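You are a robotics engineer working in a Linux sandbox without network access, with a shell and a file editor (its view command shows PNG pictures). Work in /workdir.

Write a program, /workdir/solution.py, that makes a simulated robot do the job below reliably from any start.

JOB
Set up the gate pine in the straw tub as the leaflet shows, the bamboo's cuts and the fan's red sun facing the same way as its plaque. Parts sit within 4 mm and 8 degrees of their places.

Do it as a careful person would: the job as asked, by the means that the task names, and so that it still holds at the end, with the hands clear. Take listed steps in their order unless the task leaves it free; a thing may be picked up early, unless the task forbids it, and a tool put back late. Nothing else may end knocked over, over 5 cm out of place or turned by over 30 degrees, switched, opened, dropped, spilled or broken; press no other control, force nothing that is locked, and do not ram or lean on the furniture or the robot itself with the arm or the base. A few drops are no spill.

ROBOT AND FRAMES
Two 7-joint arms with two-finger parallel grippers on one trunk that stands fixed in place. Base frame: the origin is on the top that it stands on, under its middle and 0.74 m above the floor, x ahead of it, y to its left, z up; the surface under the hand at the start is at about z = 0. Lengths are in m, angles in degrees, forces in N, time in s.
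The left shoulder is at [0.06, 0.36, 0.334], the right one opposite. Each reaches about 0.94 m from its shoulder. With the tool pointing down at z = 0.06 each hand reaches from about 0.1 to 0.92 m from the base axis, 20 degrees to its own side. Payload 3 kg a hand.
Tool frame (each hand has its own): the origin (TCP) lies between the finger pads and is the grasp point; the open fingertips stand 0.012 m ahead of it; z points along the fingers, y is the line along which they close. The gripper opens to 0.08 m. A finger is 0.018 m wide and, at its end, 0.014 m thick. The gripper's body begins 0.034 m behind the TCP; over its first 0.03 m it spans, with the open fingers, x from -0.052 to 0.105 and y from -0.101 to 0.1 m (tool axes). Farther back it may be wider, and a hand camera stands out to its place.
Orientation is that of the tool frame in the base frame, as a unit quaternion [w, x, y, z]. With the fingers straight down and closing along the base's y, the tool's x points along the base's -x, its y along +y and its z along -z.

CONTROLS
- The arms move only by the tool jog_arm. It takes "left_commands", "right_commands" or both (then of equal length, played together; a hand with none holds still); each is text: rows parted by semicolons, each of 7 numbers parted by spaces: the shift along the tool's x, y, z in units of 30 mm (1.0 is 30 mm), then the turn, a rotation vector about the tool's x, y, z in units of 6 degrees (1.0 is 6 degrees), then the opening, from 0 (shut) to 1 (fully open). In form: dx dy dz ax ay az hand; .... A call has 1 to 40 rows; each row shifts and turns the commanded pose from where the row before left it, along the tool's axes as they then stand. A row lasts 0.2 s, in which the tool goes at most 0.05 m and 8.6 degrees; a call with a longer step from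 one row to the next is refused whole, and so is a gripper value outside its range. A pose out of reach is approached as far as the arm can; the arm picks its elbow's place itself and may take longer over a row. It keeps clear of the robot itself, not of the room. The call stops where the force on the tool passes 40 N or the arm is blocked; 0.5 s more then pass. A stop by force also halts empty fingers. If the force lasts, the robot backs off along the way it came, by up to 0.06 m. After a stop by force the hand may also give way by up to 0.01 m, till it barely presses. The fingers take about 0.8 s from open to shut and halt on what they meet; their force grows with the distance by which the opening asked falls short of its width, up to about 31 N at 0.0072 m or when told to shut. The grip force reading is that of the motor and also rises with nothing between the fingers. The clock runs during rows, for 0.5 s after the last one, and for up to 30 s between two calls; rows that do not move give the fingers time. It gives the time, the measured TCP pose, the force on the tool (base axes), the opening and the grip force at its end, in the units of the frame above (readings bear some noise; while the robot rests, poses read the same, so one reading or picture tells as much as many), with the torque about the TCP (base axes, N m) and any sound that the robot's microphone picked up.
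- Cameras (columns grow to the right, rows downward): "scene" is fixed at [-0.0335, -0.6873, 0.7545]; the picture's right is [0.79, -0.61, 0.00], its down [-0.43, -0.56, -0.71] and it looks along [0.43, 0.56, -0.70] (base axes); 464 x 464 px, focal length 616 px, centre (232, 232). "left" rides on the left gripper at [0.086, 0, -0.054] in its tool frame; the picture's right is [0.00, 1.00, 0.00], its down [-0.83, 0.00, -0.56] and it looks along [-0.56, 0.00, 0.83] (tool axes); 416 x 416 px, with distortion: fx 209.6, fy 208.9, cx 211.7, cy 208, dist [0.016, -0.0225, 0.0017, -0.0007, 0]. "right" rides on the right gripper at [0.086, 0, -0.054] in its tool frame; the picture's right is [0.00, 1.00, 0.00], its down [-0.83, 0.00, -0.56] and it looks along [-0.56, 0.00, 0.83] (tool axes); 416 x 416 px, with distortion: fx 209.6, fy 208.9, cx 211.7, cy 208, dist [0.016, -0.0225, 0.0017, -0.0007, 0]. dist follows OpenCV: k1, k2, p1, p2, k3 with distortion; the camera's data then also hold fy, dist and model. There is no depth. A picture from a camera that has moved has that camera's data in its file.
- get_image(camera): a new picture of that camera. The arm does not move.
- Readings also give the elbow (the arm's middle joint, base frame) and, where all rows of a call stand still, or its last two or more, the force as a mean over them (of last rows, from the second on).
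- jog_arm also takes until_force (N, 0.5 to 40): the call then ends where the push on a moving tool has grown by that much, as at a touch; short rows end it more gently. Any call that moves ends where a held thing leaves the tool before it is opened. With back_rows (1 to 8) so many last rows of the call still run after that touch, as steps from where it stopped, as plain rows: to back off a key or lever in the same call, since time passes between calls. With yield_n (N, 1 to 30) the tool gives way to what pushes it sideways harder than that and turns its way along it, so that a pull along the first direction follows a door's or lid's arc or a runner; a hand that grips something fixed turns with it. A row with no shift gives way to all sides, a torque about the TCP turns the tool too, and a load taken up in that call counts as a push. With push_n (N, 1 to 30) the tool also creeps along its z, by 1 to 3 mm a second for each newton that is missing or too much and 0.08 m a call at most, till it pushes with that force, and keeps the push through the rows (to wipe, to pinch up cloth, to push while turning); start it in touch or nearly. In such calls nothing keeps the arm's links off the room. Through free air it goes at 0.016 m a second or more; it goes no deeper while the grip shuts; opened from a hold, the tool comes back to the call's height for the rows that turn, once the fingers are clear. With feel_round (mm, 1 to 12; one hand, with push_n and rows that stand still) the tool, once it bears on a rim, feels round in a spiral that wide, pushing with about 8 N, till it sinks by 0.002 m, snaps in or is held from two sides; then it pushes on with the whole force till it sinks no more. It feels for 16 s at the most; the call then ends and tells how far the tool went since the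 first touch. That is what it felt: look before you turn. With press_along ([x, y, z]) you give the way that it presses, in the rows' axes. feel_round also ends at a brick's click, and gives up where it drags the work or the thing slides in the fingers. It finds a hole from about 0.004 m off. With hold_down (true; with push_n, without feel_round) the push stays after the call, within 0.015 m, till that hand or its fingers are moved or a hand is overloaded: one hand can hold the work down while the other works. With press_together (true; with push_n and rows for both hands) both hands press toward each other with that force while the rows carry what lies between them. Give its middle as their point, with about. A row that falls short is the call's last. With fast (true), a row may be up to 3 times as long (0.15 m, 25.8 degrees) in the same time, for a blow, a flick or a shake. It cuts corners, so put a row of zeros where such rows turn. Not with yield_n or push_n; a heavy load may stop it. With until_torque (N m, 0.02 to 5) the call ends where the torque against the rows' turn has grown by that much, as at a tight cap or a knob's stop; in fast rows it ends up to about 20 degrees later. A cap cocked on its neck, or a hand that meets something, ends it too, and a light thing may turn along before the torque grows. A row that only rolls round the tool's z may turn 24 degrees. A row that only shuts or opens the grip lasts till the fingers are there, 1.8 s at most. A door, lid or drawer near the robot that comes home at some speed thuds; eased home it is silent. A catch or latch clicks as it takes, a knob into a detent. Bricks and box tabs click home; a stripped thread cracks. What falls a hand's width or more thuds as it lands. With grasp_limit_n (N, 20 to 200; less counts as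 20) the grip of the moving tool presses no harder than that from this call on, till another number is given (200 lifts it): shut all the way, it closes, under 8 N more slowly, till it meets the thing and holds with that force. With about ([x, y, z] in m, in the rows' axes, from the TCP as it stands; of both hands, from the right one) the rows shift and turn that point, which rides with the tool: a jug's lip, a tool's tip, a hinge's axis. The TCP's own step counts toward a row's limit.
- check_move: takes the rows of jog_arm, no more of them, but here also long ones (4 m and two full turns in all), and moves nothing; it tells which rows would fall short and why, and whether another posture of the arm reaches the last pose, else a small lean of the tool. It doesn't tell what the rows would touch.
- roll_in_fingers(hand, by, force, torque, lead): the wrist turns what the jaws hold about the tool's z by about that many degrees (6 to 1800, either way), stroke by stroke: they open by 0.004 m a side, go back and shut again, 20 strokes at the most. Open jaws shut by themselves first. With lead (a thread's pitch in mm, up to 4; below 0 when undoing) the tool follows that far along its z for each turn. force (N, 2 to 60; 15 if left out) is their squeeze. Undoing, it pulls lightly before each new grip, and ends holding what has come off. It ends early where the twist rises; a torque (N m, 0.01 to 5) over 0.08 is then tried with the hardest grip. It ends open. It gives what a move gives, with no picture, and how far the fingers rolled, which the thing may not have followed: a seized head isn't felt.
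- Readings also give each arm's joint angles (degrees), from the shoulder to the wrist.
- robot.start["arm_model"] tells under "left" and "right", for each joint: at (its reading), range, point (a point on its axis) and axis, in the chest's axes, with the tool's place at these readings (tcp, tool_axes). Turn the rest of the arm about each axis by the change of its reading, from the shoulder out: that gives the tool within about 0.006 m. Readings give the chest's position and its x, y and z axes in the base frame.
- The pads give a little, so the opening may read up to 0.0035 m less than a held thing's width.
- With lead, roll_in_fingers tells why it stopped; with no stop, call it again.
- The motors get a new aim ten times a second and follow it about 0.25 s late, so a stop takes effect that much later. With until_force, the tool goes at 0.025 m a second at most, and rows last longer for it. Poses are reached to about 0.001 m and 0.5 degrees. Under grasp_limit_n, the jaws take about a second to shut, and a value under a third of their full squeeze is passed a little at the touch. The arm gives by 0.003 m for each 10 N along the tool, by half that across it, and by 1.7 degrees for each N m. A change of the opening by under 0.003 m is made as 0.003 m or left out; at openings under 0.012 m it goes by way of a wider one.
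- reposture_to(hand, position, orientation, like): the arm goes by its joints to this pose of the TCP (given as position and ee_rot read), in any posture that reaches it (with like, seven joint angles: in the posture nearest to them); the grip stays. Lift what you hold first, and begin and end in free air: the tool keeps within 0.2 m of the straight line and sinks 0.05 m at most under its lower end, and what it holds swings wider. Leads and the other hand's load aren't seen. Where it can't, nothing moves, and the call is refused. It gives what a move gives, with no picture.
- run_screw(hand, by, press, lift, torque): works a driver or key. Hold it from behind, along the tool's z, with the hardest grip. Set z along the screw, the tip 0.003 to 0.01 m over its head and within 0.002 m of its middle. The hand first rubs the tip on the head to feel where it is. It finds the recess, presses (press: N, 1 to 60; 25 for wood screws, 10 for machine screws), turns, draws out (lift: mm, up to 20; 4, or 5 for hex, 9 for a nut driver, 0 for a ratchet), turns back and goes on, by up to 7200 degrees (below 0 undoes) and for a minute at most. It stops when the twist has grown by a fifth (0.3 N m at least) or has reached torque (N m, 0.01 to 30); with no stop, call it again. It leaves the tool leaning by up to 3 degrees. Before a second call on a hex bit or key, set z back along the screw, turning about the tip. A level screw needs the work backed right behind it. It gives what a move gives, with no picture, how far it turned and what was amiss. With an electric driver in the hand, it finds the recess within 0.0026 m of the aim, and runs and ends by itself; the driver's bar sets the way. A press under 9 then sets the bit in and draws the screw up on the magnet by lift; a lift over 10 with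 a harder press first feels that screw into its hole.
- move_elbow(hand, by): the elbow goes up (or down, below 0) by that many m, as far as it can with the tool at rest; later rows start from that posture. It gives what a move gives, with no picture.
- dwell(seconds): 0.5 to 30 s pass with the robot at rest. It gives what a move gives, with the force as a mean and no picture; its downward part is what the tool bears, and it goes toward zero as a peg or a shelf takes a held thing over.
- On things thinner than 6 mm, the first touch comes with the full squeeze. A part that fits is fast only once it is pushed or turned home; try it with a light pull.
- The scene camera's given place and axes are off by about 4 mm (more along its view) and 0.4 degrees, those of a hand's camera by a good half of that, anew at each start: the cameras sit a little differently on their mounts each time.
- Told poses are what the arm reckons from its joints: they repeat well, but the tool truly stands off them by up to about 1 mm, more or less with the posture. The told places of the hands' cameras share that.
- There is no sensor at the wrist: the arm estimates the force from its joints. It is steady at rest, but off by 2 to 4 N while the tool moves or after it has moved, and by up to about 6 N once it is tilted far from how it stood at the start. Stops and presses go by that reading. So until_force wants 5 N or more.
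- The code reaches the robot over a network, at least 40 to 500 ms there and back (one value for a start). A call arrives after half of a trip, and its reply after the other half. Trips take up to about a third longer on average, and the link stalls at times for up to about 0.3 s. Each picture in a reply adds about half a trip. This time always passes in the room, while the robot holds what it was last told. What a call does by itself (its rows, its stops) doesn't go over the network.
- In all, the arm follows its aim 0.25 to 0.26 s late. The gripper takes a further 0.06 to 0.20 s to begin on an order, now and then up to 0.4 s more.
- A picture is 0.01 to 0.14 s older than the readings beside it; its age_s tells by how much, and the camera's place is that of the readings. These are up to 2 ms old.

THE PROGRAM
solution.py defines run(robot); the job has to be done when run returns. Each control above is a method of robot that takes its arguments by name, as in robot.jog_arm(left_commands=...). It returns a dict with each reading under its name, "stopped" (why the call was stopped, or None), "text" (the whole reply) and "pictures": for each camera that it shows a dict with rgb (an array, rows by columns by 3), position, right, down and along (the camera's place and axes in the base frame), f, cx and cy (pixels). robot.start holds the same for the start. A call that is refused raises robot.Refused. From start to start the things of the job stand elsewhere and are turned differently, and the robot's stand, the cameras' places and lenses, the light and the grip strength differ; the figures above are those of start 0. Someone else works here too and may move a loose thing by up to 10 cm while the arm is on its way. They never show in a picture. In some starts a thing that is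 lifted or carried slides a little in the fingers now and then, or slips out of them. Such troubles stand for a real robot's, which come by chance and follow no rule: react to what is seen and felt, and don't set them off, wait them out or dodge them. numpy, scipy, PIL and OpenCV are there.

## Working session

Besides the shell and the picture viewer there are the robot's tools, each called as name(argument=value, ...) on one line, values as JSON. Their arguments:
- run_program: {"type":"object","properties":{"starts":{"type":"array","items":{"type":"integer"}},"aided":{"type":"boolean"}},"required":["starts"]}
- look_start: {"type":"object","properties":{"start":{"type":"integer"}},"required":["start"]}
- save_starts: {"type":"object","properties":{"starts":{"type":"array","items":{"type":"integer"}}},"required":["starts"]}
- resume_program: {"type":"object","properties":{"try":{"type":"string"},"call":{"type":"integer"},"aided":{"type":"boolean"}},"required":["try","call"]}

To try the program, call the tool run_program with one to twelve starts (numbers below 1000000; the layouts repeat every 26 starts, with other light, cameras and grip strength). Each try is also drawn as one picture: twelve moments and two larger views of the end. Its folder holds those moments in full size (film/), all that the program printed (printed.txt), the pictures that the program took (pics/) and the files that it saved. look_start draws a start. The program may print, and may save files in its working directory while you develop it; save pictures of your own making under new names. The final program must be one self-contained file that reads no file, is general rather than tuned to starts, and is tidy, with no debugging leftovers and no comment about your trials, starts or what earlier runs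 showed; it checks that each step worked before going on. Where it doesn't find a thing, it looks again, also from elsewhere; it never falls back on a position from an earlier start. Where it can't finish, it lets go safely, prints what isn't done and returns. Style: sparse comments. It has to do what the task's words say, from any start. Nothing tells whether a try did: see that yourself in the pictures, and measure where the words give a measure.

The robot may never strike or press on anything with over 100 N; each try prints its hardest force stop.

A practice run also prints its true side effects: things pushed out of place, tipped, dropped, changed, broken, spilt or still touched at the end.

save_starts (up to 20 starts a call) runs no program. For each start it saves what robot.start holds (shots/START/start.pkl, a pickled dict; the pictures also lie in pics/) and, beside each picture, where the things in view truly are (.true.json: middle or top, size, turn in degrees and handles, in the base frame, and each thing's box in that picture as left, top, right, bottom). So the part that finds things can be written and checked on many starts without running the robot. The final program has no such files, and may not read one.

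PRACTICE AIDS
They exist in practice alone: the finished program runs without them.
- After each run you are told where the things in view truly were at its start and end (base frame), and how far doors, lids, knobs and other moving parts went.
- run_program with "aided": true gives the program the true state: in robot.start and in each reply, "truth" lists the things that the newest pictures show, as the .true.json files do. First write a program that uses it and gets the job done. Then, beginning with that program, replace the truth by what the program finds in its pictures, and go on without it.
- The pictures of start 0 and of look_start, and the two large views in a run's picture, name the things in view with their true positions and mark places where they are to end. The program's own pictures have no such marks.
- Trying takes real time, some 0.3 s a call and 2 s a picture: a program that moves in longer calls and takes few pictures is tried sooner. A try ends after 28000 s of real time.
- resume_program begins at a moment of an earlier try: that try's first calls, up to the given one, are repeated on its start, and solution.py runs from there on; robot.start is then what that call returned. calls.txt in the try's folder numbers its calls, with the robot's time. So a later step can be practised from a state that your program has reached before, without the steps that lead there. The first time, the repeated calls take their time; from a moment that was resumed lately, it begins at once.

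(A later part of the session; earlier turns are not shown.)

```bash
cd /workdir && cat src/a_geom.py src/b_arm.py src/c_things.py
```

```text
"""Sets up the gate pine: poles, rope ring, pine sprigs, then fan, cabbage and berries."""
import itertools
from collections import namedtuple
from contextlib import contextmanager, suppress

import cv2
import numpy as np
from scipy.spatial.transform import Rotation

RNG = np.random.default_rng(1)
DEG = np.pi / 180
X, Y, Z = np.eye(3)


class Trouble(Exception):
    """A step did not work out."""


class Blocked(Trouble):
    """An arm has no way to where it should go."""


# ---------------------------------------------------------------- geometry

def unit(v):
    return v / (np.linalg.norm(v, axis=-1, keepdims=True) + 1e-12)


def length(v):
    return np.linalg.norm(v, axis=-1)


def rot(axis, angle):
    angle = np.asarray(angle, float)
    i, j = (axis + 1) % 3, (axis + 2) % 3
    R = np.zeros(angle.shape + (3, 3))
    R[..., axis, axis] = 1
    R[..., i, i] = R[..., j, j] = np.cos(angle)
    R[..., j, i] = np.sin(angle)
    R[..., i, j] = -R[..., j, i]
    return R


def pose(p=(0, 0, 0), R=np.eye(3)):
    p = np.asarray(p, float)
    T = np.zeros(np.broadcast_shapes(p.shape[:-1], R.shape[:-2]) + (4, 4))
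    T[..., :3, :3], T[..., :3, 3], T[..., 3, 3] = R, p, 1
    return T


def spin(angle):
    return pose(R=rot(2, angle))


def place(T):
    return T[..., :3, 3]


def axes(T):
    return T[..., :3, :3]


def flip(R):
    return np.swapaxes(R, -1, -2)


def inverse(T):
    return pose(-(flip(axes(T)) @ place(T)[..., None])[..., 0], flip(axes(T)))


def apply(T, points):
    return points @ flip(axes(T)) + place(T)[..., None, :]


def shifted(T, by):
    return pose(place(T) + by, axes(T))


def back(tools, by):
    return tools @ pose(-np.asarray(by)[..., None] * Z)


def to_matrix(vector):
    return Rotation.from_rotvec(vector.reshape(-1, 3)).as_matrix().reshape(vector.shape + (3,))


def to_vector(R):
    return Rotation.from_matrix(R.reshape(-1, 3, 3)).as_rotvec().reshape(R.shape[:-1])


def angle_between(a, b):
    return np.arccos(np.clip((unit(a) * unit(b)).sum(-1), -1, 1))


def heading(T):
    return np.arctan2(T[..., 1, 0], T[..., 0, 0])


def wrap(angle):
    return (angle + np.pi) % (2 * np.pi) - np.pi


def between(A, B, step, turn):
    """Poses from just after A to B."""
    d, w = place(B) - place(A), to_vector(axes(B) @ axes(A).T)
    n = int(max(length(d) / step, length(w) / turn)) + 1
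    t = np.arange(1, n + 1)[:, None] / n
    return pose(place(A) + t * d, to_matrix(t * w) @ axes(A))


def circle(radius, z=0.0, n=36):
    a = np.arange(n) * 2 * np.pi / n
    return np.c_[radius * np.cos(a), radius * np.sin(a), np.full(n, z)]


def product(*ranges):
    return np.array(list(itertools.product(*ranges)), float)


# The form is box, rod (along its z), pill (a rod with rounded ends) or bamboo (a rod with its top cut aslant).
Solid = namedtuple("Solid", "pose half form")
CUT_HEIGHT = 0.0505


def box(xs, ys, zs, frame=np.eye(4)):
    span = np.array([xs, ys, zs], float)
    return Solid(frame @ pose(span.mean(1)), np.ptp(span, axis=1) / 2, "box")


def rod(a, b, radius):
    a, b = np.array(a, float), np.array(b, float)
    z = unit(b - a)
    x = unit(np.cross(np.eye(3)[np.argmin(abs(z))], z))
    return Solid(pose((a + b) / 2, np.c_[x, np.cross(z, x), z]), np.array([radius, radius, length(b - a) / 2]), "rod")


def column(radius, low, high, form="rod"):
    return Solid(pose((low + high) / 2 * Z), np.array([radius, radius, (high - low) / 2]), form)


def moved(T, solids):
    return [s._replace(pose=T @ s.pose) for s in solids]


def balls_of(solids):
    """Rows of centre and radius that fill the solids."""
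    out = []
    for s in solids:
        if s.form == "box":
            r = s.half.min() * (0.15 if s.half.min() < 0.008 else 0.35)
            counts = np.ceil(2 * (s.half - r) / max(2.6 * r, 0.011)).astype(int) + 1
            grid = product(*[np.linspace(-1, 1, n) for n in counts])
            centres = grid[abs(grid).max(1) > 0.999] * (s.half - r)
        else:
            r = s.half[0]
            reach = max(s.half[2] - (0.7 if s.form == "rod" else 1) * r, 0)
            centres = np.linspace(-reach, reach, int(np.ceil(2 * reach / max(0.8 * r, 0.012))) + 1)[:, None] * Z
        out.append(np.c_[apply(s.pose, centres), np.full(len(centres), r)])
    return np.vstack(out)


def solid_distance(s, p):
    """Signed distance of points, given as three rows in the solid's frame."""
    half, corner = s.half[:, None], s.half.min() * (s.form == "pill")
    q = abs(p) - half if s.form == "box" else np.array([np.hypot(p[0], p[1]), abs(p[2])]) - half[1:] + corner
    d = np.sqrt((np.maximum(q, 0) ** 2).sum(0)) + np.minimum(q.max(0), 0) - corner
    if s.form == "bamboo":
        d = np.maximum(d, unit(np.array([0, -CUT_HEIGHT, 2 * s.half[0]])) @ (p - half))
    return d


def distance(points, solids, far):
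    """Signed distance of each point to the nearest solid, cut off at far."""
    flat = np.ascontiguousarray(points.reshape(-1, 3).T, np.float32)
    out = np.full(flat.shape[1], far, np.float32)
    low, high = flat.min(1, initial=np.inf), flat.max(1, initial=-np.inf)
    for s in solids:
        centre, reach = place(s.pose), abs(axes(s.pose)) @ s.half + far
        a, b = (centre - reach).astype(np.float32), (centre + reach).astype(np.float32)
        if (a > high).any() or (b < low).any():
            continue
        near = np.flatnonzero((flat[2] < b[2]) & (flat[2] > a[2]) & (flat[1] < b[1])
                              & (flat[1] > a[1]) & (flat[0] < b[0]) & (flat[0] > a[0]))
        out[near] = np.minimum(out[near], solid_distance(s, axes(s.pose).T @ (flat[:, near] - centre[:, None])))
    return out.reshape(points.shape[:-1])


def gap(T, balls, solids):
    """Least room, up to 0.05, between balls that ride on the poses T and the solids."""
    out = 0.05
    for some in (balls[balls[:, 3] <= 0.013], balls[balls[:, 3] > 0.013]):
        if len(some):
            room = distance(apply(T, some[:, :3]), solids, some[:, 3].max() + 0.05) - some[:, 3]
            out = np.minimum(out, room.min(-1))
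    return out


# ---------------------------------------------------------------- the arms

JOINT_OFFSETS = np.array([[0, 0, 0], [0, 0, 0], [0, 0, 0], [0.0825, 0, 0.316],
                          [-0.0825, 0, 0.384], [0, 0, 0], [-0.088, 0, 0]])
WRIST_TO_TCP = 0.207
JOINT_WEIGHTS = np.array([1.0, 1.0, 0.8, 0.8, 0.5, 0.5, 0.3])
REST = np.array([0, -55, 0, 125, 0, 100, 0]) * DEG
OPEN, EMPTY, PADS = 0.08, 0.0008, 0.0015
REAR = -0.14
PALM = [box((-0.024, 0.024), (-0.102, 0.102), (-0.1, -0.033)),
        box((-0.053, -0.02), (-0.018, 0.018), (-0.087, -0.04)),
        rod((0.093, 0, -0.092), (0.093, 0, -0.046), 0.021),
        rod((0.02, 0, -0.098), (0.085, 0, -0.072), 0.012)]
WRIST = [column(0.047, -0.285, -0.09), rod((0, -0.09, -0.125), (0, 0.09, -0.125), 0.032)]
FINGER = [box((-0.009, 0.009), (0, 0.014), (-0.008, 0.012)), rod((0, 0.0115, -0.008), (0, 0.018, -0.04), 0.0115)]
FINGER_BALLS, BODY_BALLS = balls_of(FINGER), balls_of(PALM + WRIST)


def finger_frames(width):
    return [spin(turn) @ pose(np.minimum(width, OPEN)[..., None] / 2 * Y) for turn in (0, np.pi)]


def hand_solids(width):
    return [s for T in finger_frames(width) for s in moved(T, FINGER)] + PALM + WRIST


def hand_balls(width):
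    return balls_of(hand_solids(width))


def hand_gap(tools, widths, solids):
    rooms = [gap(tools @ T, FINGER_BALLS, solids) for T in finger_frames(widths)]
    return np.min(rooms + [gap(tools, BODY_BALLS, solids)], axis=0)


class Arm:
    """Kinematics, shape and last known state of one arm."""

    def __init__(self, name, start):
        model = start["arm_model"][name]
        self.name = name
        self.side = side = 1 if name == "right" else -1
        self.shoulder = np.array(start["chest position"]) + model["point"][0]
        self.limits = np.array(model["range"]).T * DEG
        self.links = {
            0: [rod((0, -0.12, 0), (0, 0.12, 0), 0.074)],
            2: [rod((0, 0, 0.03), (0, 0, 0.28), 0.066), rod((0, 0, 0.2), (0.0825, 0, 0.316), 0.064)],
            3: [rod((0, -0.115, 0), (0, 0.115, 0), 0.062), rod((0, 0, 0), (-0.0825, 0, 0.11), 0.064),
                rod((-0.0825, 0, 0.02), (-0.0825, 0, 0.13), 0.06)],
            4: [rod((0, 0, -0.3), (0, 0, -0.17), 0.06), rod((0, side * 0.04, -0.2), (0, side * 0.08, 0), 0.045),
                rod((0, -side * 0.05, 0), (0, side * 0.13, 0), 0.056)],
            5: [rod((0, 0, 0), (-0.1, 0, 0), 0.052)]}
        self.link_balls = {k: balls_of(solids) for k, solids in self.links.items()}
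        foot = pose(self.shoulder * [1, 1, 0])
        self.base = moved(foot, [column(0.072, 0, 0.16), column(0.068, 0.16, 0.34),
                                 box((-0.155, 0.025), (-0.095, 0.095), (0, 0.03)),
                                 box((-0.15, 0), (-0.07, 0.07), (0, 0.12))])
        self.held = None
        self.grip, self.span = np.eye(4), 0.0
        self.reserved, self.failed, self.trail = [], [], []
        self.opening = 1.0
        self.eye, self.gain = np.eye(4), None
        self.read(start)

    def read(self, reply):
        w, x, y, z = reply[self.name + "_ee_rot"]
        self.tool = pose(reply[self.name + "_position"], Rotation.from_quat([x, y, z, w]).as_matrix())
        self.q = np.array(reply[self.name + "_joint angles"]) * DEG
        self.width = reply[self.name + "_gripper_width"]
        self.force = np.array(reply[self.name + "_force"])

    def frames(self, q):
        """The seven link frames and the tool's."""
        T, out = pose(self.shoulder), []
        for k, offset in enumerate(JOINT_OFFSETS):
            T = T @ pose(offset, rot(1, q[..., k]) if k % 2 else rot(2, self.side * q[..., k]))
            out.append(T)
        return out + [T @ pose(WRIST_TO_TCP * Z)]

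    def solids(self, q=None, width=None):
        F = self.frames(self.q if q is None else q)
        hand = hand_solids(self.width if width is None else width)
        return moved(F[7], hand) + [s for k, link in self.links.items() for s in moved(F[k], link)]

    def slack(self, q):
        """How far the joints are from their ends and the elbow from being stretched."""
        ends = np.minimum(q - self.limits[0], self.limits[1] - q).min(-1)
        return np.minimum(ends, q[..., 3] - 35 * DEG)

    def postures(self, tools, step=9 * DEG):
        """Postures that reach the tool poses, and for each the index of its pose."""
        last = np.arange(self.limits[0, 6] + 10 * DEG, self.limits[1, 6] - 8 * DEG, step)
        index = np.repeat(np.arange(len(tools)), len(last))
        q7 = np.tile(last, len(tools))
        R6 = axes(tools)[index] @ rot(2, -self.side * q7)
        d = place(tools)[index] - WRIST_TO_TCP * R6[..., 2] - R6 @ JOINT_OFFSETS[6] - self.shoulder
        upper, fore = JOINT_OFFSETS[3], JOINT_OFFSETS[4]
        with np.errstate(invalid="ignore"):
            cosine = (length(d) ** 2 - upper @ upper - fore @ fore) / (2 * length(upper) * length(fore))
            q4 = np.arccos(cosine) + angle_between(upper, fore)
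            d4, d6 = rot(1, -q4) @ upper + fore, np.einsum("nij,ni->nj", R6, d)
            swing = np.arccos(d4[:, 2] / np.hypot(d6[:, 0], d6[:, 2]))
        out = []
        for wrist, shoulder in product((1, -1), (1, -1)):
            q6 = wrap(wrist * swing - np.arctan2(d6[:, 0], d6[:, 2]))
            d5 = np.einsum("nij,nj->ni", rot(1, q6), d6)
            q5 = wrap(np.arctan2(0, d4[:, 0]) - np.arctan2(d5[:, 1], d5[:, 0]))
            R3 = R6 @ rot(1, -q6) @ rot(2, -q5) @ rot(1, -q4)
            q1 = np.arctan2(shoulder * R3[:, 1, 2], shoulder * R3[:, 0, 2])
            q2 = shoulder * np.arccos(np.clip(R3[:, 2, 2], -1, 1))
            q3 = np.arctan2(shoulder * R3[:, 2, 1], -shoulder * R3[:, 2, 0])
            out.append(np.c_[self.side * q1, q2, self.side * q3, q4, self.side * q5, q6, q7])
        q, index = np.vstack(out), np.tile(index, 4)
        good = (self.slack(q) > 5 * DEG) & (abs(q[:, 0]) < 120 * DEG) & (abs(q[:, 2]) < 125 * DEG)
        return q[good], index[good]

    def jacobian(self, q):
        F = self.frames(q)
        turn = np.stack([T[..., :3, 1] if k % 2 else self.side * T[..., :3, 2] for k, T in enumerate(F[:7])], -2)
        lever = place(F[7])[..., None, :] - np.stack([place(T) for T in F[:7]], -2)
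        return F[7], flip(np.concatenate([np.cross(turn, lever), turn], -1))

    def follow(self, q, tools, each=False):
        """The postures through which the arm jogs along the tool poses, and whether it keeps up."""
        out, good = [], []
        for goal in tools:
            for _ in range(2):
                T, J = self.jacobian(q)
                error = np.concatenate([place(goal) - place(T), to_vector(axes(goal) @ flip(axes(T)))], -1)
                q = q + (flip(J) @ np.linalg.solve(J @ flip(J) + 1e-5 * np.eye(6), error[..., None]))[..., 0]
            good.append((length(error) < 0.006) & (self.slack(q) > 3 * DEG))
            out.append(q)
        return np.array(out), np.array(good) if each else np.all(good, axis=0)

    def ease(self, q):
        """From 0 to 1: how freely the tool can move on from these postures."""
        J = self.jacobian(q)[1]
        least = np.sqrt(np.maximum(np.linalg.eigvalsh(J @ flip(J))[..., 0], 0))
        upright = (q[..., 1] + 85 * DEG) / (25 * DEG)
        return np.clip(np.minimum.reduce([least / 0.1, self.slack(q) / (20 * DEG), upright]), 0, 1)

    def price(self, q):
        """Awkward postures cost more, and so do those like the ones in which something failed."""
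        price = 0.3 * joint_distance(q, REST) + 3 * (1 - self.ease(q))
        T = self.frames(q)[7]
        for bad in self.failed:
            B = self.frames(bad)[7]
            apart = length(place(T) - place(B)) / 0.08 + length(axes(T) - axes(B)).sum(-1) / 1.5
            price += 3 * np.maximum(1 - joint_distance(q, bad) / 0.6, 0) + 3 * np.maximum(1 - apart, 0)
        return price

    @contextmanager
    def trying(self, q):
        """Remembers the posture if what is done with it fails."""
        try:
            yield
        except Trouble:
            self.failed.append(q)
            raise

    def link_room(self, q, solids):
        F = self.frames(q)
        rooms = [gap(F[k], self.link_balls[k], solids) for k in (2, 3, 4, 5)]
        return np.min(rooms, axis=0)

    def own_room(self, q, balls):
        """Room between what rides on the tool and the arm's own links."""
        F = self.frames(q)
        rooms = [gap(F[7], balls, self.base)] + [gap(F[k], self.link_balls[k], self.base) for k in (4, 5)]
        rooms += [gap(inverse(F[k]) @ F[7], balls, self.links[k]) for k in (0, 2, 3)]
        rooms += [gap(inverse(F[0]) @ F[k], self.link_balls[k], self.links[0]) for k in (4, 5)]
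        front = balls[balls[:, 2] > -0.1]
        rooms.append(gap(inverse(F[4]) @ F[7], front, self.links[4]) + 0.01)
        return np.min(rooms, axis=0)

    def room(self, q, balls, solids):
        """Least room of the whole arm; the links have to keep a little more than the hand."""
        tool, links = self.frames(q)[7], self.link_room(q, solids) - 0.008
        return np.minimum.reduce([gap(tool, balls, solids), tool[..., 0, 3] - REAR, links, self.own_room(q, balls)])


def joint_distance(a, b):
    return length((a - b) * JOINT_WEIGHTS)


def joint_path(arm, start, goal, balls, solids, margin):
    """Corners of a clear path in joint space, or None."""
    ends = np.array([start, goal])
    tight = arm.room(ends, balls, solids) - 0.002

    def free_share(a, b):
        t = np.linspace(0, 1, int(joint_distance(a, b) / 0.03) + 2)
        q = a + t[:, None] * (b - a)
        need = np.minimum(margin, (tight + 0.04 * joint_distance(q[:, None], ends)).min(1))
        blocked = np.flatnonzero(arm.room(q, balls, solids) < need)
        return t[max(blocked[0] - 2, 0)] if len(blocked) else 1.0

    def grow(tree, target):
        nodes, parents = tree
        near = int(np.argmin(joint_distance(np.array(nodes), target)))
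        share = free_share(nodes[near], target)
        if share > 0:
            nodes.append(nodes[near] + share * (target - nodes[near]))
            parents.append(near)
        return share

    def branch(tree):
        out, k = [], len(tree[0]) - 1
        while k >= 0:
            out.append(tree[0][k])
            k = tree[1][k]
        return out

    def targets():
        """Postures to grow towards, and for which tree: first those the arm came by, then ever wilder ones."""
        yield from itertools.product(arm.trail[:-7:-1], (0, 1))
        for spread, count in ((0.2, 24), (0.3, 24), (0.4, 40), (0.6, 60), (1.0, 80)):
            q = RNG.dirichlet([1, 1, 1], 1000) @ np.array([start, goal, REST]) + RNG.normal(size=(1000, 7)) * spread
            x, y, z = place(arm.frames(q)[7]).T
            q = q[(arm.ease(q) > 0.7) & ((x > 0.15) & (abs(y) < 0.6) & (z < 0.7) | (spread == 1))]
            q = q[arm.room(q, balls, solids) > margin + 0.005]
            yield from zip(q[np.argsort(joint_distance(q[:, None], ends).sum(1))][:2 * count:2], itertools.cycle((0, 1)))
            for side in (0, 1) * 2:
                q = RNG.choice(trees[side][0], 300) + RNG.normal(size=(300, 7)) * 0.25
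                q = q[(arm.ease(q) > 0.5) & (arm.room(q, balls, solids) > margin)]
                yield from zip(q[np.argsort(joint_distance(q, REST))[:16:2]], itertools.repeat(side))

    if free_share(start, goal) == 1:
        return [goal]
    trees = ([start], [-1]), ([goal], [-1])
    for target, side in targets():
        one, other = trees[side], trees[1 - side]
        if grow(one, target) > 0 and grow(other, one[0][-1]) == 1:
            path = branch(trees[0])[::-1] + branch(trees[1])[1:]
            out, k = [], 0
            while k < len(path) - 1:
                k = next((j for j in range(len(path) - 1, k + 1, -1) if free_share(path[k], path[j]) == 1), k + 1)
                out.append(path[k])
            return out
    return None


# ---------------------------------------------------------------- the things

KINDS = ("tub", "leaflet", "corner", "sprig stand", "pole stand", "pot", "twine",
         "tall pole", "medium pole", "short pole", "ring", "pine", "pine", "berry", "cabbage", "fan")
TUB_TOP = 0.075
POLE_RADIUS, BORE_RADIUS, STEM_RADIUS = 0.014, 0.0103, 0.005
RING_RADIUS, ROPE_RADIUS = 0.045, 0.006
BIG_HOLE, SMALL_HOLE = 0.0148, 0.0058
HOLE_DEPTH = 0.045
POLES = {"tall pole": 0.235, "medium pole": 0.2, "short pole": 0.165}
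# Stem length, whole length, radius of the head.
SPRIGS = {"pine": (0.083, 0.155, 0.019), "berry": (0.075, 0.122, 0.018), "cabbage": (0.065, 0.096, 0.022)}
FAN_STEM, FAN_LENGTH, BLADE = 0.082, 0.125, 0.005
# In the tub's frame, with the plaque towards -y.
HOLES = {"tall pole": np.array([0, 0.022, TUB_TOP]),
         "medium pole": np.array([-0.017, -0.011, TUB_TOP]),
         "short pole": np.array([0.017, -0.011, TUB_TOP])}
HOLES.update({name: rot(2, a * DEG) @ [0.07, 0, TUB_TOP] for name, a in
              (("left pine", 160), ("right pine", 20), ("fan", -35), ("cabbage", -90), ("berry", -145))})
HOLES["ring"] = np.array([0, 0, TUB_TOP + ROPE_RADIUS])
POLE_STAND_HOLES = np.array([[0.055, 0, 0.008], [0, 0, 0.008], [-0.055, 0, 0.008]])
SPRIG_STAND_HOLES = np.array([[0.07, 0.04, 0.006], [0, 0.04, 0.006], [-0.07, 0.04, 0.006],
                              [0.035, -0.04, 0.006], [-0.035, -0.04, 0.006]])
LEAFLET_FACE = pose((0, -0.0965, 0), rot(0, 60 * DEG))

TABLE = box((-0.1, 1), (-1, 1), (-0.2, 0))
WALLS = [box((0, 0.7), (-2, 0.7), (0, 2)), box((-2, 0), (0, 0.7), (0, 2))]
POST = [column(0.052, 0, 0.08), box((-0.125, 0.076), (-0.034, 0.034), (0.065, 0.125)),
        rod((-0.012, 0, 0.11), (-0.19, 0, 1.0), 0.026), box((-0.25, -0.03), (-0.07, 0.07), (0.9, 1.15))]
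UNSEEN = [box((0.12, 0.8), (-0.65, 0.7), (0, 0.27))] + moved(pose((0.7, 0.62, 0)), WALLS)


def solids_of(kind):
    if kind in POLES:
        return [column(POLE_RADIUS, 0, POLES[kind], "bamboo")]
    if kind in SPRIGS:
        stem, whole, radius = SPRIGS[kind]
        return [column(STEM_RADIUS, 0, stem + 0.002), column(radius, stem - 0.001, whole, "pill")]
    if kind == "ring":
        rope = circle(RING_RADIUS + 0.0005, n=16)
        return [rod(a, b, ROPE_RADIUS + 0.0005) for a, b in zip(rope, np.roll(rope, 1, 0))]
    return {"fan": [column(STEM_RADIUS, 0, FAN_STEM + 0.005),
                    box((-0.016, 0.016), (-0.002, 0.002), (FAN_STEM + 0.005, FAN_LENGTH)),
                    box((-0.03, 0.03), (-0.002, 0.002), (FAN_STEM + 0.018, FAN_LENGTH - 0.003))],
            "tub": [column(0.092, 0, TUB_TOP)],
            "pole stand": [box((-0.095, 0.095), (-0.045, 0.045), (0, 0.04))],
            "sprig stand": [box((-0.1, 0.1), (-0.065, 0.065), (0, 0.042))],
            "leaflet": [box((-0.213, 0.213), (0, 0.31), (-0.12, 0.004), LEAFLET_FACE)],
            "corner": WALLS,
            "pot": [column(0.082, 0, 0.143)],
            "twine": [column(0.045, 0, 0.076)]}[kind]


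class Thing:
    """Something on the table; its pose is None until it is found."""

    def __init__(self, kind, where=None):
        self.kind, self.pose = kind, where
        self.shape = solids_of(kind)
        self.marks = marks_of(kind)
        self.colour, self.token = token_of(kind)
        self.loose = kind in POLES or kind in SPRIGS or kind in ("ring", "fan")
        self.hole, self.lost = None, where is None
        self.round = kind in SPRIGS or kind == "ring"
        self.freedom = np.array([1, 1, 1, 1, 1, not self.round] if self.loose else [1, 1, 0, 0, 0, 1], float)
        self.stem = SPRIGS[kind][0] if kind in SPRIGS else FAN_STEM if kind == "fan" else np.inf
        self.depth = 0 if kind == "ring" else HOLE_DEPTH

    def solids(self):
        return [] if self.pose is None else moved(self.pose, self.shape)

    def bottom(self):
        balls = balls_of(self.solids())
        return (balls[:, 2] - balls[:, 3]).min()

    def unsink(self):
        self.pose = shifted(self.pose, max(-self.bottom(), 0) * Z)
```

```bash
cd /workdir && cat src/e_cell.py src/e_look.py
```

```text
# ---------------------------------------------------------------- moving

class Cell:
    """The robot, what it knows of the table, and safe moves among those things."""

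    def __init__(self, robot):
        self.robot = robot
        self.left, self.right = self.arms = [Arm(name, robot.start) for name in ("left", "right")]
        self.things = [Thing(kind) for kind in KINDS]
        self.tub = self.the("tub")
        scene = robot.start["pictures"]["scene"]["position"]
        self.fixed = [TABLE, rod(scene - 0.03 * Z, scene + 0.08 * Z, 0.05)] + POST
        self.body = POST + self.left.base + self.right.base
        self.unseen = UNSEEN

    def the(self, kind):
        return next(thing for thing in self.things if thing.kind == kind)

    def other(self, arm):
        return self.right if arm is self.left else self.left

    def holder(self, part):
        return next((arm for arm in self.arms if arm.held is part), None)

    def surroundings(self, skip=()):
        return self.fixed + self.unseen + [s for thing in self.things if thing not in skip for s in thing.solids()]

    def obstacles(self, arm, skip=(), partner=None):
        """All that the arm must keep clear of, the table first, with the other arm as it stands or in a given posture."""
        other = self.other(arm)
        body = other.solids() + other.reserved if partner is None else other.solids(partner, OPEN)
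        return self.surroundings([*skip, arm.held]) + other.base + body

    def carried(self, arm):
        """The balls of the hand and of what it holds."""
        held = moved(inverse(arm.grip), arm.held.shape) if arm.held else []
        return balls_of(hand_solids(arm.width) + held)

    def note(self, reply):
        for arm in self.arms:
            arm.read(reply)
            if arm.held:
                arm.held.pose = arm.tool @ inverse(arm.grip)
        for arm in self.arms:
            if arm.held and arm.width < EMPTY:
                part, arm.held = arm.held, None
                part.pose, part.lost = shifted(part.pose, -part.bottom() * Z), True
                raise Trouble(f"the {part.kind} slipped out of the {arm.name} hand")
        return reply["stopped"]

    def play(self, arm, rows, **options):
        text = ";".join(" ".join(f"{v:.4f}" for v in [*row, arm.opening]) for row in rows)
        try:
            return self.note(self.robot.jog_arm(**{arm.name + "_commands": text}, **options))
        except self.robot.Refused as refusal:
            raise Trouble(f"the {arm.name} arm refused a move: {refusal}")

    def jog(self, arm, tools, step=0.015, turn=4 * DEG, **options):
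        """Straight moves through the tool poses; gives the reason if the arm was stopped."""
        rows, last = [], arm.tool
        for goal in tools:
            for T in between(last, goal, step, turn):
                D = inverse(last) @ T
                rows.append([*place(D) / 0.03, *to_vector(axes(D)) / (6 * DEG)])
                last = T
        for k in range(0, len(rows), 40):
            stopped = self.play(arm, rows[k:k + 40], **options)
            if stopped:
                return stopped
        return None

    def glide(self, arm, tools, **options):
        """A jog that has to get there."""
        stopped = self.jog(arm, tools, **options)
        if length(place(arm.tool) - place(tools[-1])) > 0.004:
            arm.failed.append(arm.q)
            raise Trouble(f"the {arm.name} arm did not get through: {stopped or 'out of reach'}")

    def set_fingers(self, arm, width):
        arm.opening = float(np.clip(width / OPEN, 0, 1))
        self.play(arm, np.zeros((2, 6)))

    def hop(self, arm, q, splits=3):
        T = arm.frames(q)[7]
        x, y, z, w = Rotation.from_matrix(axes(T)).as_quat().tolist()
        try:
            reply = self.robot.reposture_to(hand=arm.name, position=place(T).tolist(),
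                                            orientation=[w, x, y, z], like=(q / DEG).tolist())
        except self.robot.Refused as refusal:
            if not splits:
                raise Blocked(f"the {arm.name} arm refused a move: {refusal}")
            self.hop(arm, (arm.q + q) / 2, splits - 1)
            return self.hop(arm, q, splits - 1)
        stopped = self.note(reply)
        if stopped or length(place(arm.tool) - place(T)) > 0.01:
            raise Trouble(f"the {arm.name} arm was stopped on its way: {stopped}")

    def hops(self, arm, start, goal):
        """Splits a joint move until the tool stays near the straight line in each piece."""
        t = np.linspace(0, 1, 15)[:, None]
        p = place(arm.frames(start + t * (goal - start))[7])
        stray, sink = length(p - (p[0] + t * (p[-1] - p[0]))).max(), min(p[0, 2], p[-1, 2]) - p[:, 2].min()
        if stray < 0.12 and sink < 0.025 and abs(goal - start).max() < 170 * DEG:
            return [goal]
        middle = (start + goal) / 2
        return self.hops(arm, start, middle) + self.hops(arm, middle, goal)

    def straight_out(self, arm, q, balls, solids):
        """A short straight move from the posture to where there is more room: its tool pose and posture."""
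        T, room = arm.frames(q)[7], arm.room(q[None], balls, solids)[0]
        if room > 0.04:
            return None, q
        ways = unit(np.array([Z, -T[:3, 2], Z - T[:3, 2], 0.5 * Z + X, 0.5 * Z - X, 0.5 * Z + Y, 0.5 * Z - Y]))
        tools = shifted(T, np.arange(0.01, 0.101, 0.01)[:, None, None] * ways)
        path, good = arm.follow(np.tile(q, (len(ways), 1)), tools, each=True)
        rooms = np.where(good, arm.room(path, balls, solids), -1)
        clear = np.minimum.accumulate(rooms) > room - 0.002
        gain = np.where(clear, np.minimum(rooms, 0.042) - 0.05 * length(place(tools) - place(T)), -1)
        best = np.unravel_index(gain.argmax(), gain.shape)
        return (tools[best], path[best]) if gain[best] > room + 0.004 else (None, q)

    def follow_path(self, arm, goal, balls, solids):
        """Whether the arm got to the posture by a clear path; it halts if it takes another posture than planned."""
        path = joint_path(arm, arm.q, goal, balls, solids, 0.03) or joint_path(arm, arm.q, goal, balls, solids, 0.014)
        if path is None:
            raise Blocked(f"no clear way for the {arm.name} arm")
        corners = [q for a, b in zip([arm.q] + path, path) for q in self.hops(arm, a, b)]
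        for q in corners:
            arm.trail.append(arm.q)
            self.hop(arm, q)
            if q is not corners[-1] and joint_distance(arm.q, q) > 0.2:
                return False
        return True

    def travel(self, arm, goal):
        """To a posture: straight out of any narrow place, by the joints through free air, and straight in."""
        if joint_distance(arm.q, goal) < 0.01:
            return
        balls, solids = self.carried(arm), self.obstacles(arm)
        out = self.straight_out(arm, arm.q, balls, solids)[0]
        into, end = self.straight_out(arm, goal, balls, solids)
        if out is not None:
            self.jog(arm, [out])
        with arm.trying(goal):
            if not any(self.follow_path(arm, end, balls, solids) for _ in range(4)):
                raise Blocked(f"the {arm.name} arm keeps leaving its path")
        if into is not None:
            self.glide(arm, [arm.frames(goal)[7]])

    def rest(self, *arms):
        for arm in arms:
            if joint_distance(arm.q, REST) > 0.15:
                try:
                    self.travel(arm, REST)
                except Blocked:
                    self.travel(self.other(arm), REST)
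                    self.travel(arm, REST)
            if not arm.held and arm.opening < 1:
                self.set_fingers(arm, OPEN)

    def nearest_posture(self, arm, tools, cost=0.0, margin=0.03, like=None):
        """Of the postures with room to spare at these tool poses, the one that is cheapest to go to, and its price."""
        solids, balls = self.obstacles(arm), self.carried(arm)
        keep = np.flatnonzero(gap(tools, balls, solids) > margin)
        q, index = arm.postures(tools[keep], (14 if len(keep) > 20 else 5) * DEG)
        price = np.broadcast_to(cost, len(tools))[keep[index]] + arm.price(q)
        price += 0.7 * joint_distance(q, arm.q if like is None else like)
        order = np.argsort(price)
        for k in range(0, min(len(order), 3000), 150):
            some = order[k:k + 150]
            good = np.flatnonzero(arm.room(q[some], balls, solids) > margin * 0.8)
            if len(good):
                return q[some[good[0]]], price[some[good[0]]]
        return None, np.inf


# ---------------------------------------------------------------- looking

CAMERA = pose((0.086, 0, -0.054), np.c_[Y, unit(np.array([-0.827, 0, -0.562])), unit(np.array([-0.562, 0, 0.827]))])
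# Views over the left half of the table: the camera's place, what it looks at, its roll.
OVERVIEW = (((0.33, 0.24, 0.48), (0.22, 0.22, 0), 180), ((0.38, 0.33, 0.5), (0.42, 0.33, 0), 0),
            ((0.4, 0.33, 0.45), (0.58, 0.45, 0), 0), ((0.45, 0.07, 0.5), (0.43, 0.05, 0), 0))
MISSING, CLEAR = 0.25, 0.36


def aimed(at, target, roll):
    """Tool poses that put the hand's camera at a place and the target above the fingers in its picture."""
    along = unit(target - at)
    level = unit(np.cross(along, X) + 1e-6 * Y)
    R = np.stack([level, np.cross(along, level), along], -1) @ rot(2, roll) @ rot(0, -10 * DEG)
    return pose(at, R) @ inverse(CAMERA)


def landmarks(thing):
    """Points of a thing that a good view shows."""
    kind = thing.kind
    if kind == "tub":
        points = np.array([hole for name, hole in HOLES.items() if name != "ring"])
    elif kind == "ring":
        points = circle(RING_RADIUS, n=8)
    else:
        whole = POLES[kind] if kind in POLES else FAN_LENGTH if kind == "fan" else SPRIGS[kind][1]
        points = np.array([0, 0.05, 0.15, 0.3, 0.5, 0.75, 0.85, 0.97])[:, None] * whole * Z
    return apply(thing.pose, points)


def in_sight(eyes, points, solids):
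    """For each eye, the share of the points that nothing hides."""
    way = eyes[:, None] - points
    reach = np.minimum(np.arange(0.012, 0.36, 0.008), length(way)[..., None] - 0.01)
    ray = points[:, None] + unit(way)[:, :, None] * reach[..., None]
    return (distance(ray, solids, 0.004).min(-1) > 0.002).mean(-1)


class Viewer(Cell):
    def view(self, arm, thing, before):
        """A posture from which the arm's camera sees the thing well, from another side than before; its price."""
        points, axis, flat = landmarks(thing), thing.pose[:3, 2], thing.kind in ("tub", "ring")
        other, others = self.other(arm), [t for t in self.things if t is not thing and not t.lost]
        buried = distance(points, [s for t in others for s in t.solids()], 0.01) < -0.002
        points = points if buried.all() else points[~buried]
        target = (points.min(0) + points.max(0)) / 2
        reach = max(0.15, 1.7 * length(points - target).max())
        up, around, far = product((-10, 8, 24, 40, 56, 72), range(0, 360, 15), (1, 1.3, 1.7)).T
        ways = rot(2, around * DEG) @ rot(1, -up * DEG) @ X
        eyes = target + reach * far[:, None] * ways
        confusing = [s for t in others if t.colour in ("bamboo", "leaf") for s in t.solids()]
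        cost = 18 - 14 * in_sight(eyes, points, self.surroundings([thing]) + other.base + other.solids())
        cost += 3 * (far - 1) + 2 * (up < 20) + 40 * np.maximum(0.1 - eyes[:, 0], 0)
        cost -= 4 * in_sight(2 * target - eyes, points, confusing)
        along = abs(ways @ axis)
        cost += 10 * np.maximum(0.75 - along if flat else along - 0.7, 0)
        if (thing.kind in POLES or thing.kind == "fan") and not before:
            cost += 4 * np.maximum(0.6 + ways @ thing.pose[:3, 1], 0)
        for shot in before:
            sights = [v if flat else v - (v @ axis)[..., None] * axis for v in (ways, shot.eye - target)]
            cost += 10 / len(before) * np.maximum(0.85 - np.sin(angle_between(*sights)), 0)
            cost += 15 * np.maximum(0.5 - angle_between(ways, shot.eye - target), 0)
        cost[gap(pose(eyes), np.array([[0, 0, 0, 0.02]]), self.obstacles(arm)) < 0.03] = np.inf
        order = np.argsort(cost)[:np.isfinite(cost).sum()]
        for some in np.split(order, [50, 130]):
            pick, roll = product(some, range(0, 360, 30)).reshape(-1, 2).T
            pick = pick.astype(int)
            tools = aimed(eyes[pick], target, roll * DEG)
            seen = apply(inverse(tools @ CAMERA), points)
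            u, v = seen[..., 0] / seen[..., 2], seen[..., 1] / seen[..., 2]
            outside = ((abs(u) > 0.85) | (v < -0.85) | (v > np.where(abs(u) < 0.2, 0.6, 0.22))).mean(-1)
            q, price = self.nearest_posture(arm, tools, cost[pick] + 14 * outside)
            if q is not None:
                return q, price
        return None, np.inf

    def riders(self, base):
        """The parts that stand in, or lie on, a tub or stand."""
        if base.loose or base.pose is None:
            return []
        parts = [t for t in self.things if t.loose and not t.lost and not self.holder(t)]
        return [t for t in parts if distance(np.maximum(place(t.pose) - 0.012 * Z, [-9, -9, 0.01]), base.solids(), 0.01) < 0]

    def shift(self, thing, to):
        for rider in self.riders(thing):
            rider.pose = to @ inverse(thing.pose) @ rider.pose
        thing.pose = to

    def review(self, shot):
        """Follows the things that someone has pushed aside, and gives them."""
        news, fixed = [], [rider for base in self.things for rider in self.riders(base)]
        for thing in self.things:
            if thing.lost or thing.kind == "corner" or thing in fixed or self.holder(thing):
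                continue
            was = quality(thing, [shot], if_hidden=1)
            if was < 0.45:
                found = seek_slid(thing, shot)
                gain = np.diff(agreement(thing.marks, np.array([thing.pose, found]), [shot], 0.005)[0])[0]
                better = gain > 20 and quality(thing, [shot], found) > max(0.5, was + 0.2)
                if better and departure(thing, found, thing.pose) > 0.008:
                    self.shift(thing, found)
                    news.append(thing)
        return news

    def snap(self, arm):
        picture = self.robot.get_image(camera=arm.name)["pictures"][arm.name]
        if arm.gain is None:
            arm.gain = grey_gain(picture["rgb"])
        shot = Shot(picture, arm, self.body + self.left.solids() + self.right.solids(), self.things)
        shot.news = self.review(shot)
        return shot

    def look_at(self, thing, arms, before):
        """One more close picture of the thing, by the arm that is better placed."""
        for _ in range(3):
            q, price, arm = min(((*self.view(arm, thing, before), arm) for arm in arms), key=lambda v: v[1])
            if q is None:
                break
            with suppress(Blocked):
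                self.travel(arm, q)
                return self.snap(arm)
        raise Blocked(f"no view of the {thing.kind}")

    def overview(self, scatter):
        """Pictures of the whole table from above."""
        shots, rolls = [], np.arange(-45, 46, 15)
        self.rest(*self.arms)
        for arm in self.arms:
            for at, target, roll in OVERVIEW if not arm.held else ():
                at, target = [at, target] * np.array([1, -arm.side, 1]) + RNG.normal(0, scatter, (2, 3)) * [[1, 1, 0.5], [2, 2, 0]]
                tools = aimed(np.tile(at, (len(rolls), 1)), target, (roll + rolls) * DEG)
                q = self.nearest_posture(arm, tools, abs(rolls) / 30)[0]
                with suppress(Blocked):
                    if q is not None:
                        self.travel(arm, q)
                        shots.append(self.snap(arm))
            self.rest(arm)
        return shots


# ---------------------------------------------------------------- finding and measuring

class Watcher(Viewer):
    def sockets(self, part):
        """The floors of the holes in which the part may stand."""
        if part.kind in POLES:
            stand, floors = self.the("pole stand"), POLE_STAND_HOLES
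        else:
            stand, floors = self.the("sprig stand"), np.r_[SPRIG_STAND_HOLES, SPRIG_STAND_HOLES * [-1, -1, 1]]
        holes = np.array([hole for name, hole in HOLES.items()
                          if name != "ring" and (name in POLES) == (part.kind in POLES)]) - HOLE_DEPTH * Z
        return [p for base, points in ((stand, floors), (self.tub, holes)) if not base.lost for p in apply(base.pose, points)]

    def find(self, thing, shots):
        if thing.kind == "corner":
            fits = [anneal(thing, shots, pose(product(np.arange(0.6, 1.0, 0.01), np.arange(0.5, 1.0, 0.01), [0])), 0.006)]
        else:
            known = [t for t in self.things if not t.lost and t.kind != "corner" and t not in self.riders(thing)]
            fits = [seek(thing, shots, [s for t in known for s in t.solids()])]
        if thing.loose and thing.kind != "ring" and self.sockets(thing):
            standing, score = seek_standing(thing, shots, np.array(self.sockets(thing)))
            fits.append((standing, score if thing.round else 2 * score))
        was, thing.pose = thing.pose, max(fits, key=lambda fit: fit[1])[0]
        if thing.pose is not None:
            adjust([thing], shots)
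            thing.lost = quality(thing, shots) < (0.3 if thing.loose else 0.42)
            if thing.loose:
                thing.unsink()
            if thing.kind == "ring" and thing.pose[2, 2] < 0:
                thing.pose = thing.pose @ pose(R=rot(0, np.pi))
        found, thing.pose = thing.pose, was
        if not thing.lost:
            self.shift(thing, found)
        return not thing.lost

    def search(self, wanted, arms=()):
        """Looks over the table, from new places each time, until the wanted things are found."""
        for scatter in (0, 0.05, 0.08, 0.08):
            if any(thing.lost for thing in wanted):
                shots = self.overview(scatter)
                fixtures = [t for t in self.things if t.lost and not t.loose and self.find(t, shots)]
                if fixtures and arms:
                    adjust(fixtures, shots, arms=arms)
                for part in self.things:
                    if part.lost and part.loose:
                        self.find(part, shots)
        for thing in wanted:
            if thing.lost:
                raise Trouble(f"the {thing.kind} is not to be found")

    def sort_poles(self, shots):
        """Tells the poles in the stand apart by their heights."""
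        stand, poles = self.the("pole stand"), [self.the(kind) for kind in POLES]
        for pole in poles:
            pole.lost = True
        adjust([stand], shots)
        fits = [[seek_standing(pole, shots, foot[None]) for foot in apply(stand.pose, POLE_STAND_HOLES)] for pole in poles]
        order = max(itertools.permutations(range(3)), key=lambda ks: sum(row[k][1] for row, k in zip(fits, ks)))
        for pole, row, k in zip(poles, fits, order):
            pole.pose, pole.lost = row[k][0], False

    def calibrate(self):
        """Learns from the holes of the tub how the cameras sit on the hands."""
        for _ in range(4):
            self.search([self.tub])
            shots = []
            for arm in self.arms:
                own = []
                with suppress(Blocked):
                    for _ in range(3):
                        own.append(self.look_at(self.tub, [arm], own))
                shots += own
                self.rest(arm)
            refit(self.tub, shots)
            adjust([self.tub], shots, (8, 4, 2, 2), self.arms)
            fits = [quality(self.tub, [shot]) for shot in shots]
            if min(fits) > CLEAR and np.mean(fits) > 0.55 and not any(self.tub in shot.news for shot in shots[1:]):
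                return
            self.tub.lost = fits[-1] < CLEAR
            for arm in self.arms:
                arm.eye = np.eye(4)

    def survey(self):
        for arm in self.arms:
            self.jog(arm, [shifted(arm.tool, [-0.03, 0, max(0.4 - arm.tool[2, 3], 0)])], step=0.04)
        with suppress(Trouble):
            self.search([t for t in self.things if t.kind not in ("pot", "twine")], self.arms)
        self.unseen = UNSEEN[1:] if self.the("corner").lost else []
        self.calibrate()
        if sum(t.kind in POLES for t in self.riders(self.the("pole stand"))) > 1:
            shots = []
            for _ in range(2):
                shots.append(self.look_at(self.the("tall pole"), self.arms, shots))
            self.sort_poles(shots)

    def chances(self, part):
        """Poses into which the part may have got."""
        holder = self.holder(part)
        along = part.pose @ pose(np.arange(-0.051 if holder else 0, 0.05, 0.003)[:, None] * Z)
        around = nudged(part.pose, part.token, RNG.normal(size=(1500, 6)) * np.repeat([0.008, 0.2], 3))
        swung = nudged(part.pose, part.token, RNG.normal(size=(1500 * (part.kind in SPRIGS), 6)) * np.repeat([0.001, 1.2], 3))
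        return np.vstack([along, swung, slips(part, holder.tool) if holder else around])

    def fit(self, part, shots):
        """Fits the part to close pictures, along with the tub if that is near; whether the result is precise."""
        refit(part, shots, self.chances(part))
        near = length((place(part.pose) - place(self.tub.pose))[:2]) < 0.12
        doubt = np.sqrt(np.diag(adjust([part, self.tub] if near else [part], shots)[0]))
        fits = sorted(quality(part, [shot]) for shot in shots)
        part.unsink()
        if near and part.kind == "ring" and len(shots) < 3:
            return False
        enough = 0.002 if near and part.kind in SPRIGS and not self.holder(part) else 0.001
        return fits[-2] > CLEAR and doubt[:2].max() < enough and doubt[5] < 1.5 * DEG

    def measure(self, part, arms, own=()):
        """Looks at the part from new sides until its pose is precise; whether it was there."""
        shots, start = [], part.pose
        for _ in range(5):
            try:
                shot = self.look_at(part, arms, shots)
            except Blocked:
                if len(shots) + len(own) < 2:
                    raise
                self.fit(part, [*shots, *own])
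                break
            if part in shot.news or self.tub in shot.news:
                shots, start = [], part.pose
            shots.append(shot)
            if len(shots) > 1:
                if self.fit(part, [*shots, *own]):
                    return True
                if quality(part, shots) < MISSING:
                    part.pose = start
                    if not own:
                        break
        return quality(part, shots) > CLEAR

    def locate(self, part):
        for _ in range(3):
            self.search([self.tub, part])
            self.rest(*self.arms)
            if self.measure(part, self.arms):
                return
            part.lost = True
        raise Trouble(f"the {part.kind} does not show clearly")

    def confirm(self, arm, thing):
        """Makes sure by one picture that the thing is still where it was."""
        shot = self.snap(arm)
        if thing in shot.news or quality(thing, [shot], if_hidden=1) < MISSING:
            thing.lost = thing is self.tub and thing not in shot.news
            raise Trouble(f"the {thing.kind} has moved")
        return shot

    def regrip(self, holder, was):
        """Takes over the measured pose of the held part; gives by how much it has changed."""
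        part = holder.held
        holder.grip, holder.span = inverse(part.pose) @ holder.tool, holder.width + PADS
        return departure(part, part.pose, was)

    def gauge(self, holder):
        """Measures with both cameras how the part sits in the hand."""
        was = holder.held.pose
        self.measure(holder.held, [self.other(holder)], [self.snap(holder)])
        return self.regrip(holder, was)

    def slippage(self, holder):
        """How far the part has plainly shifted in the hand, going by one picture from each camera."""
        part, was = holder.held, holder.held.pose
        shots = [self.snap(arm) for arm in self.arms]
        refit(part, shots, self.chances(part))
        if quality(part, shots) < max(quality(part, shots, was) + 0.15, CLEAR):
            part.pose = was
        return self.regrip(holder, was)
```

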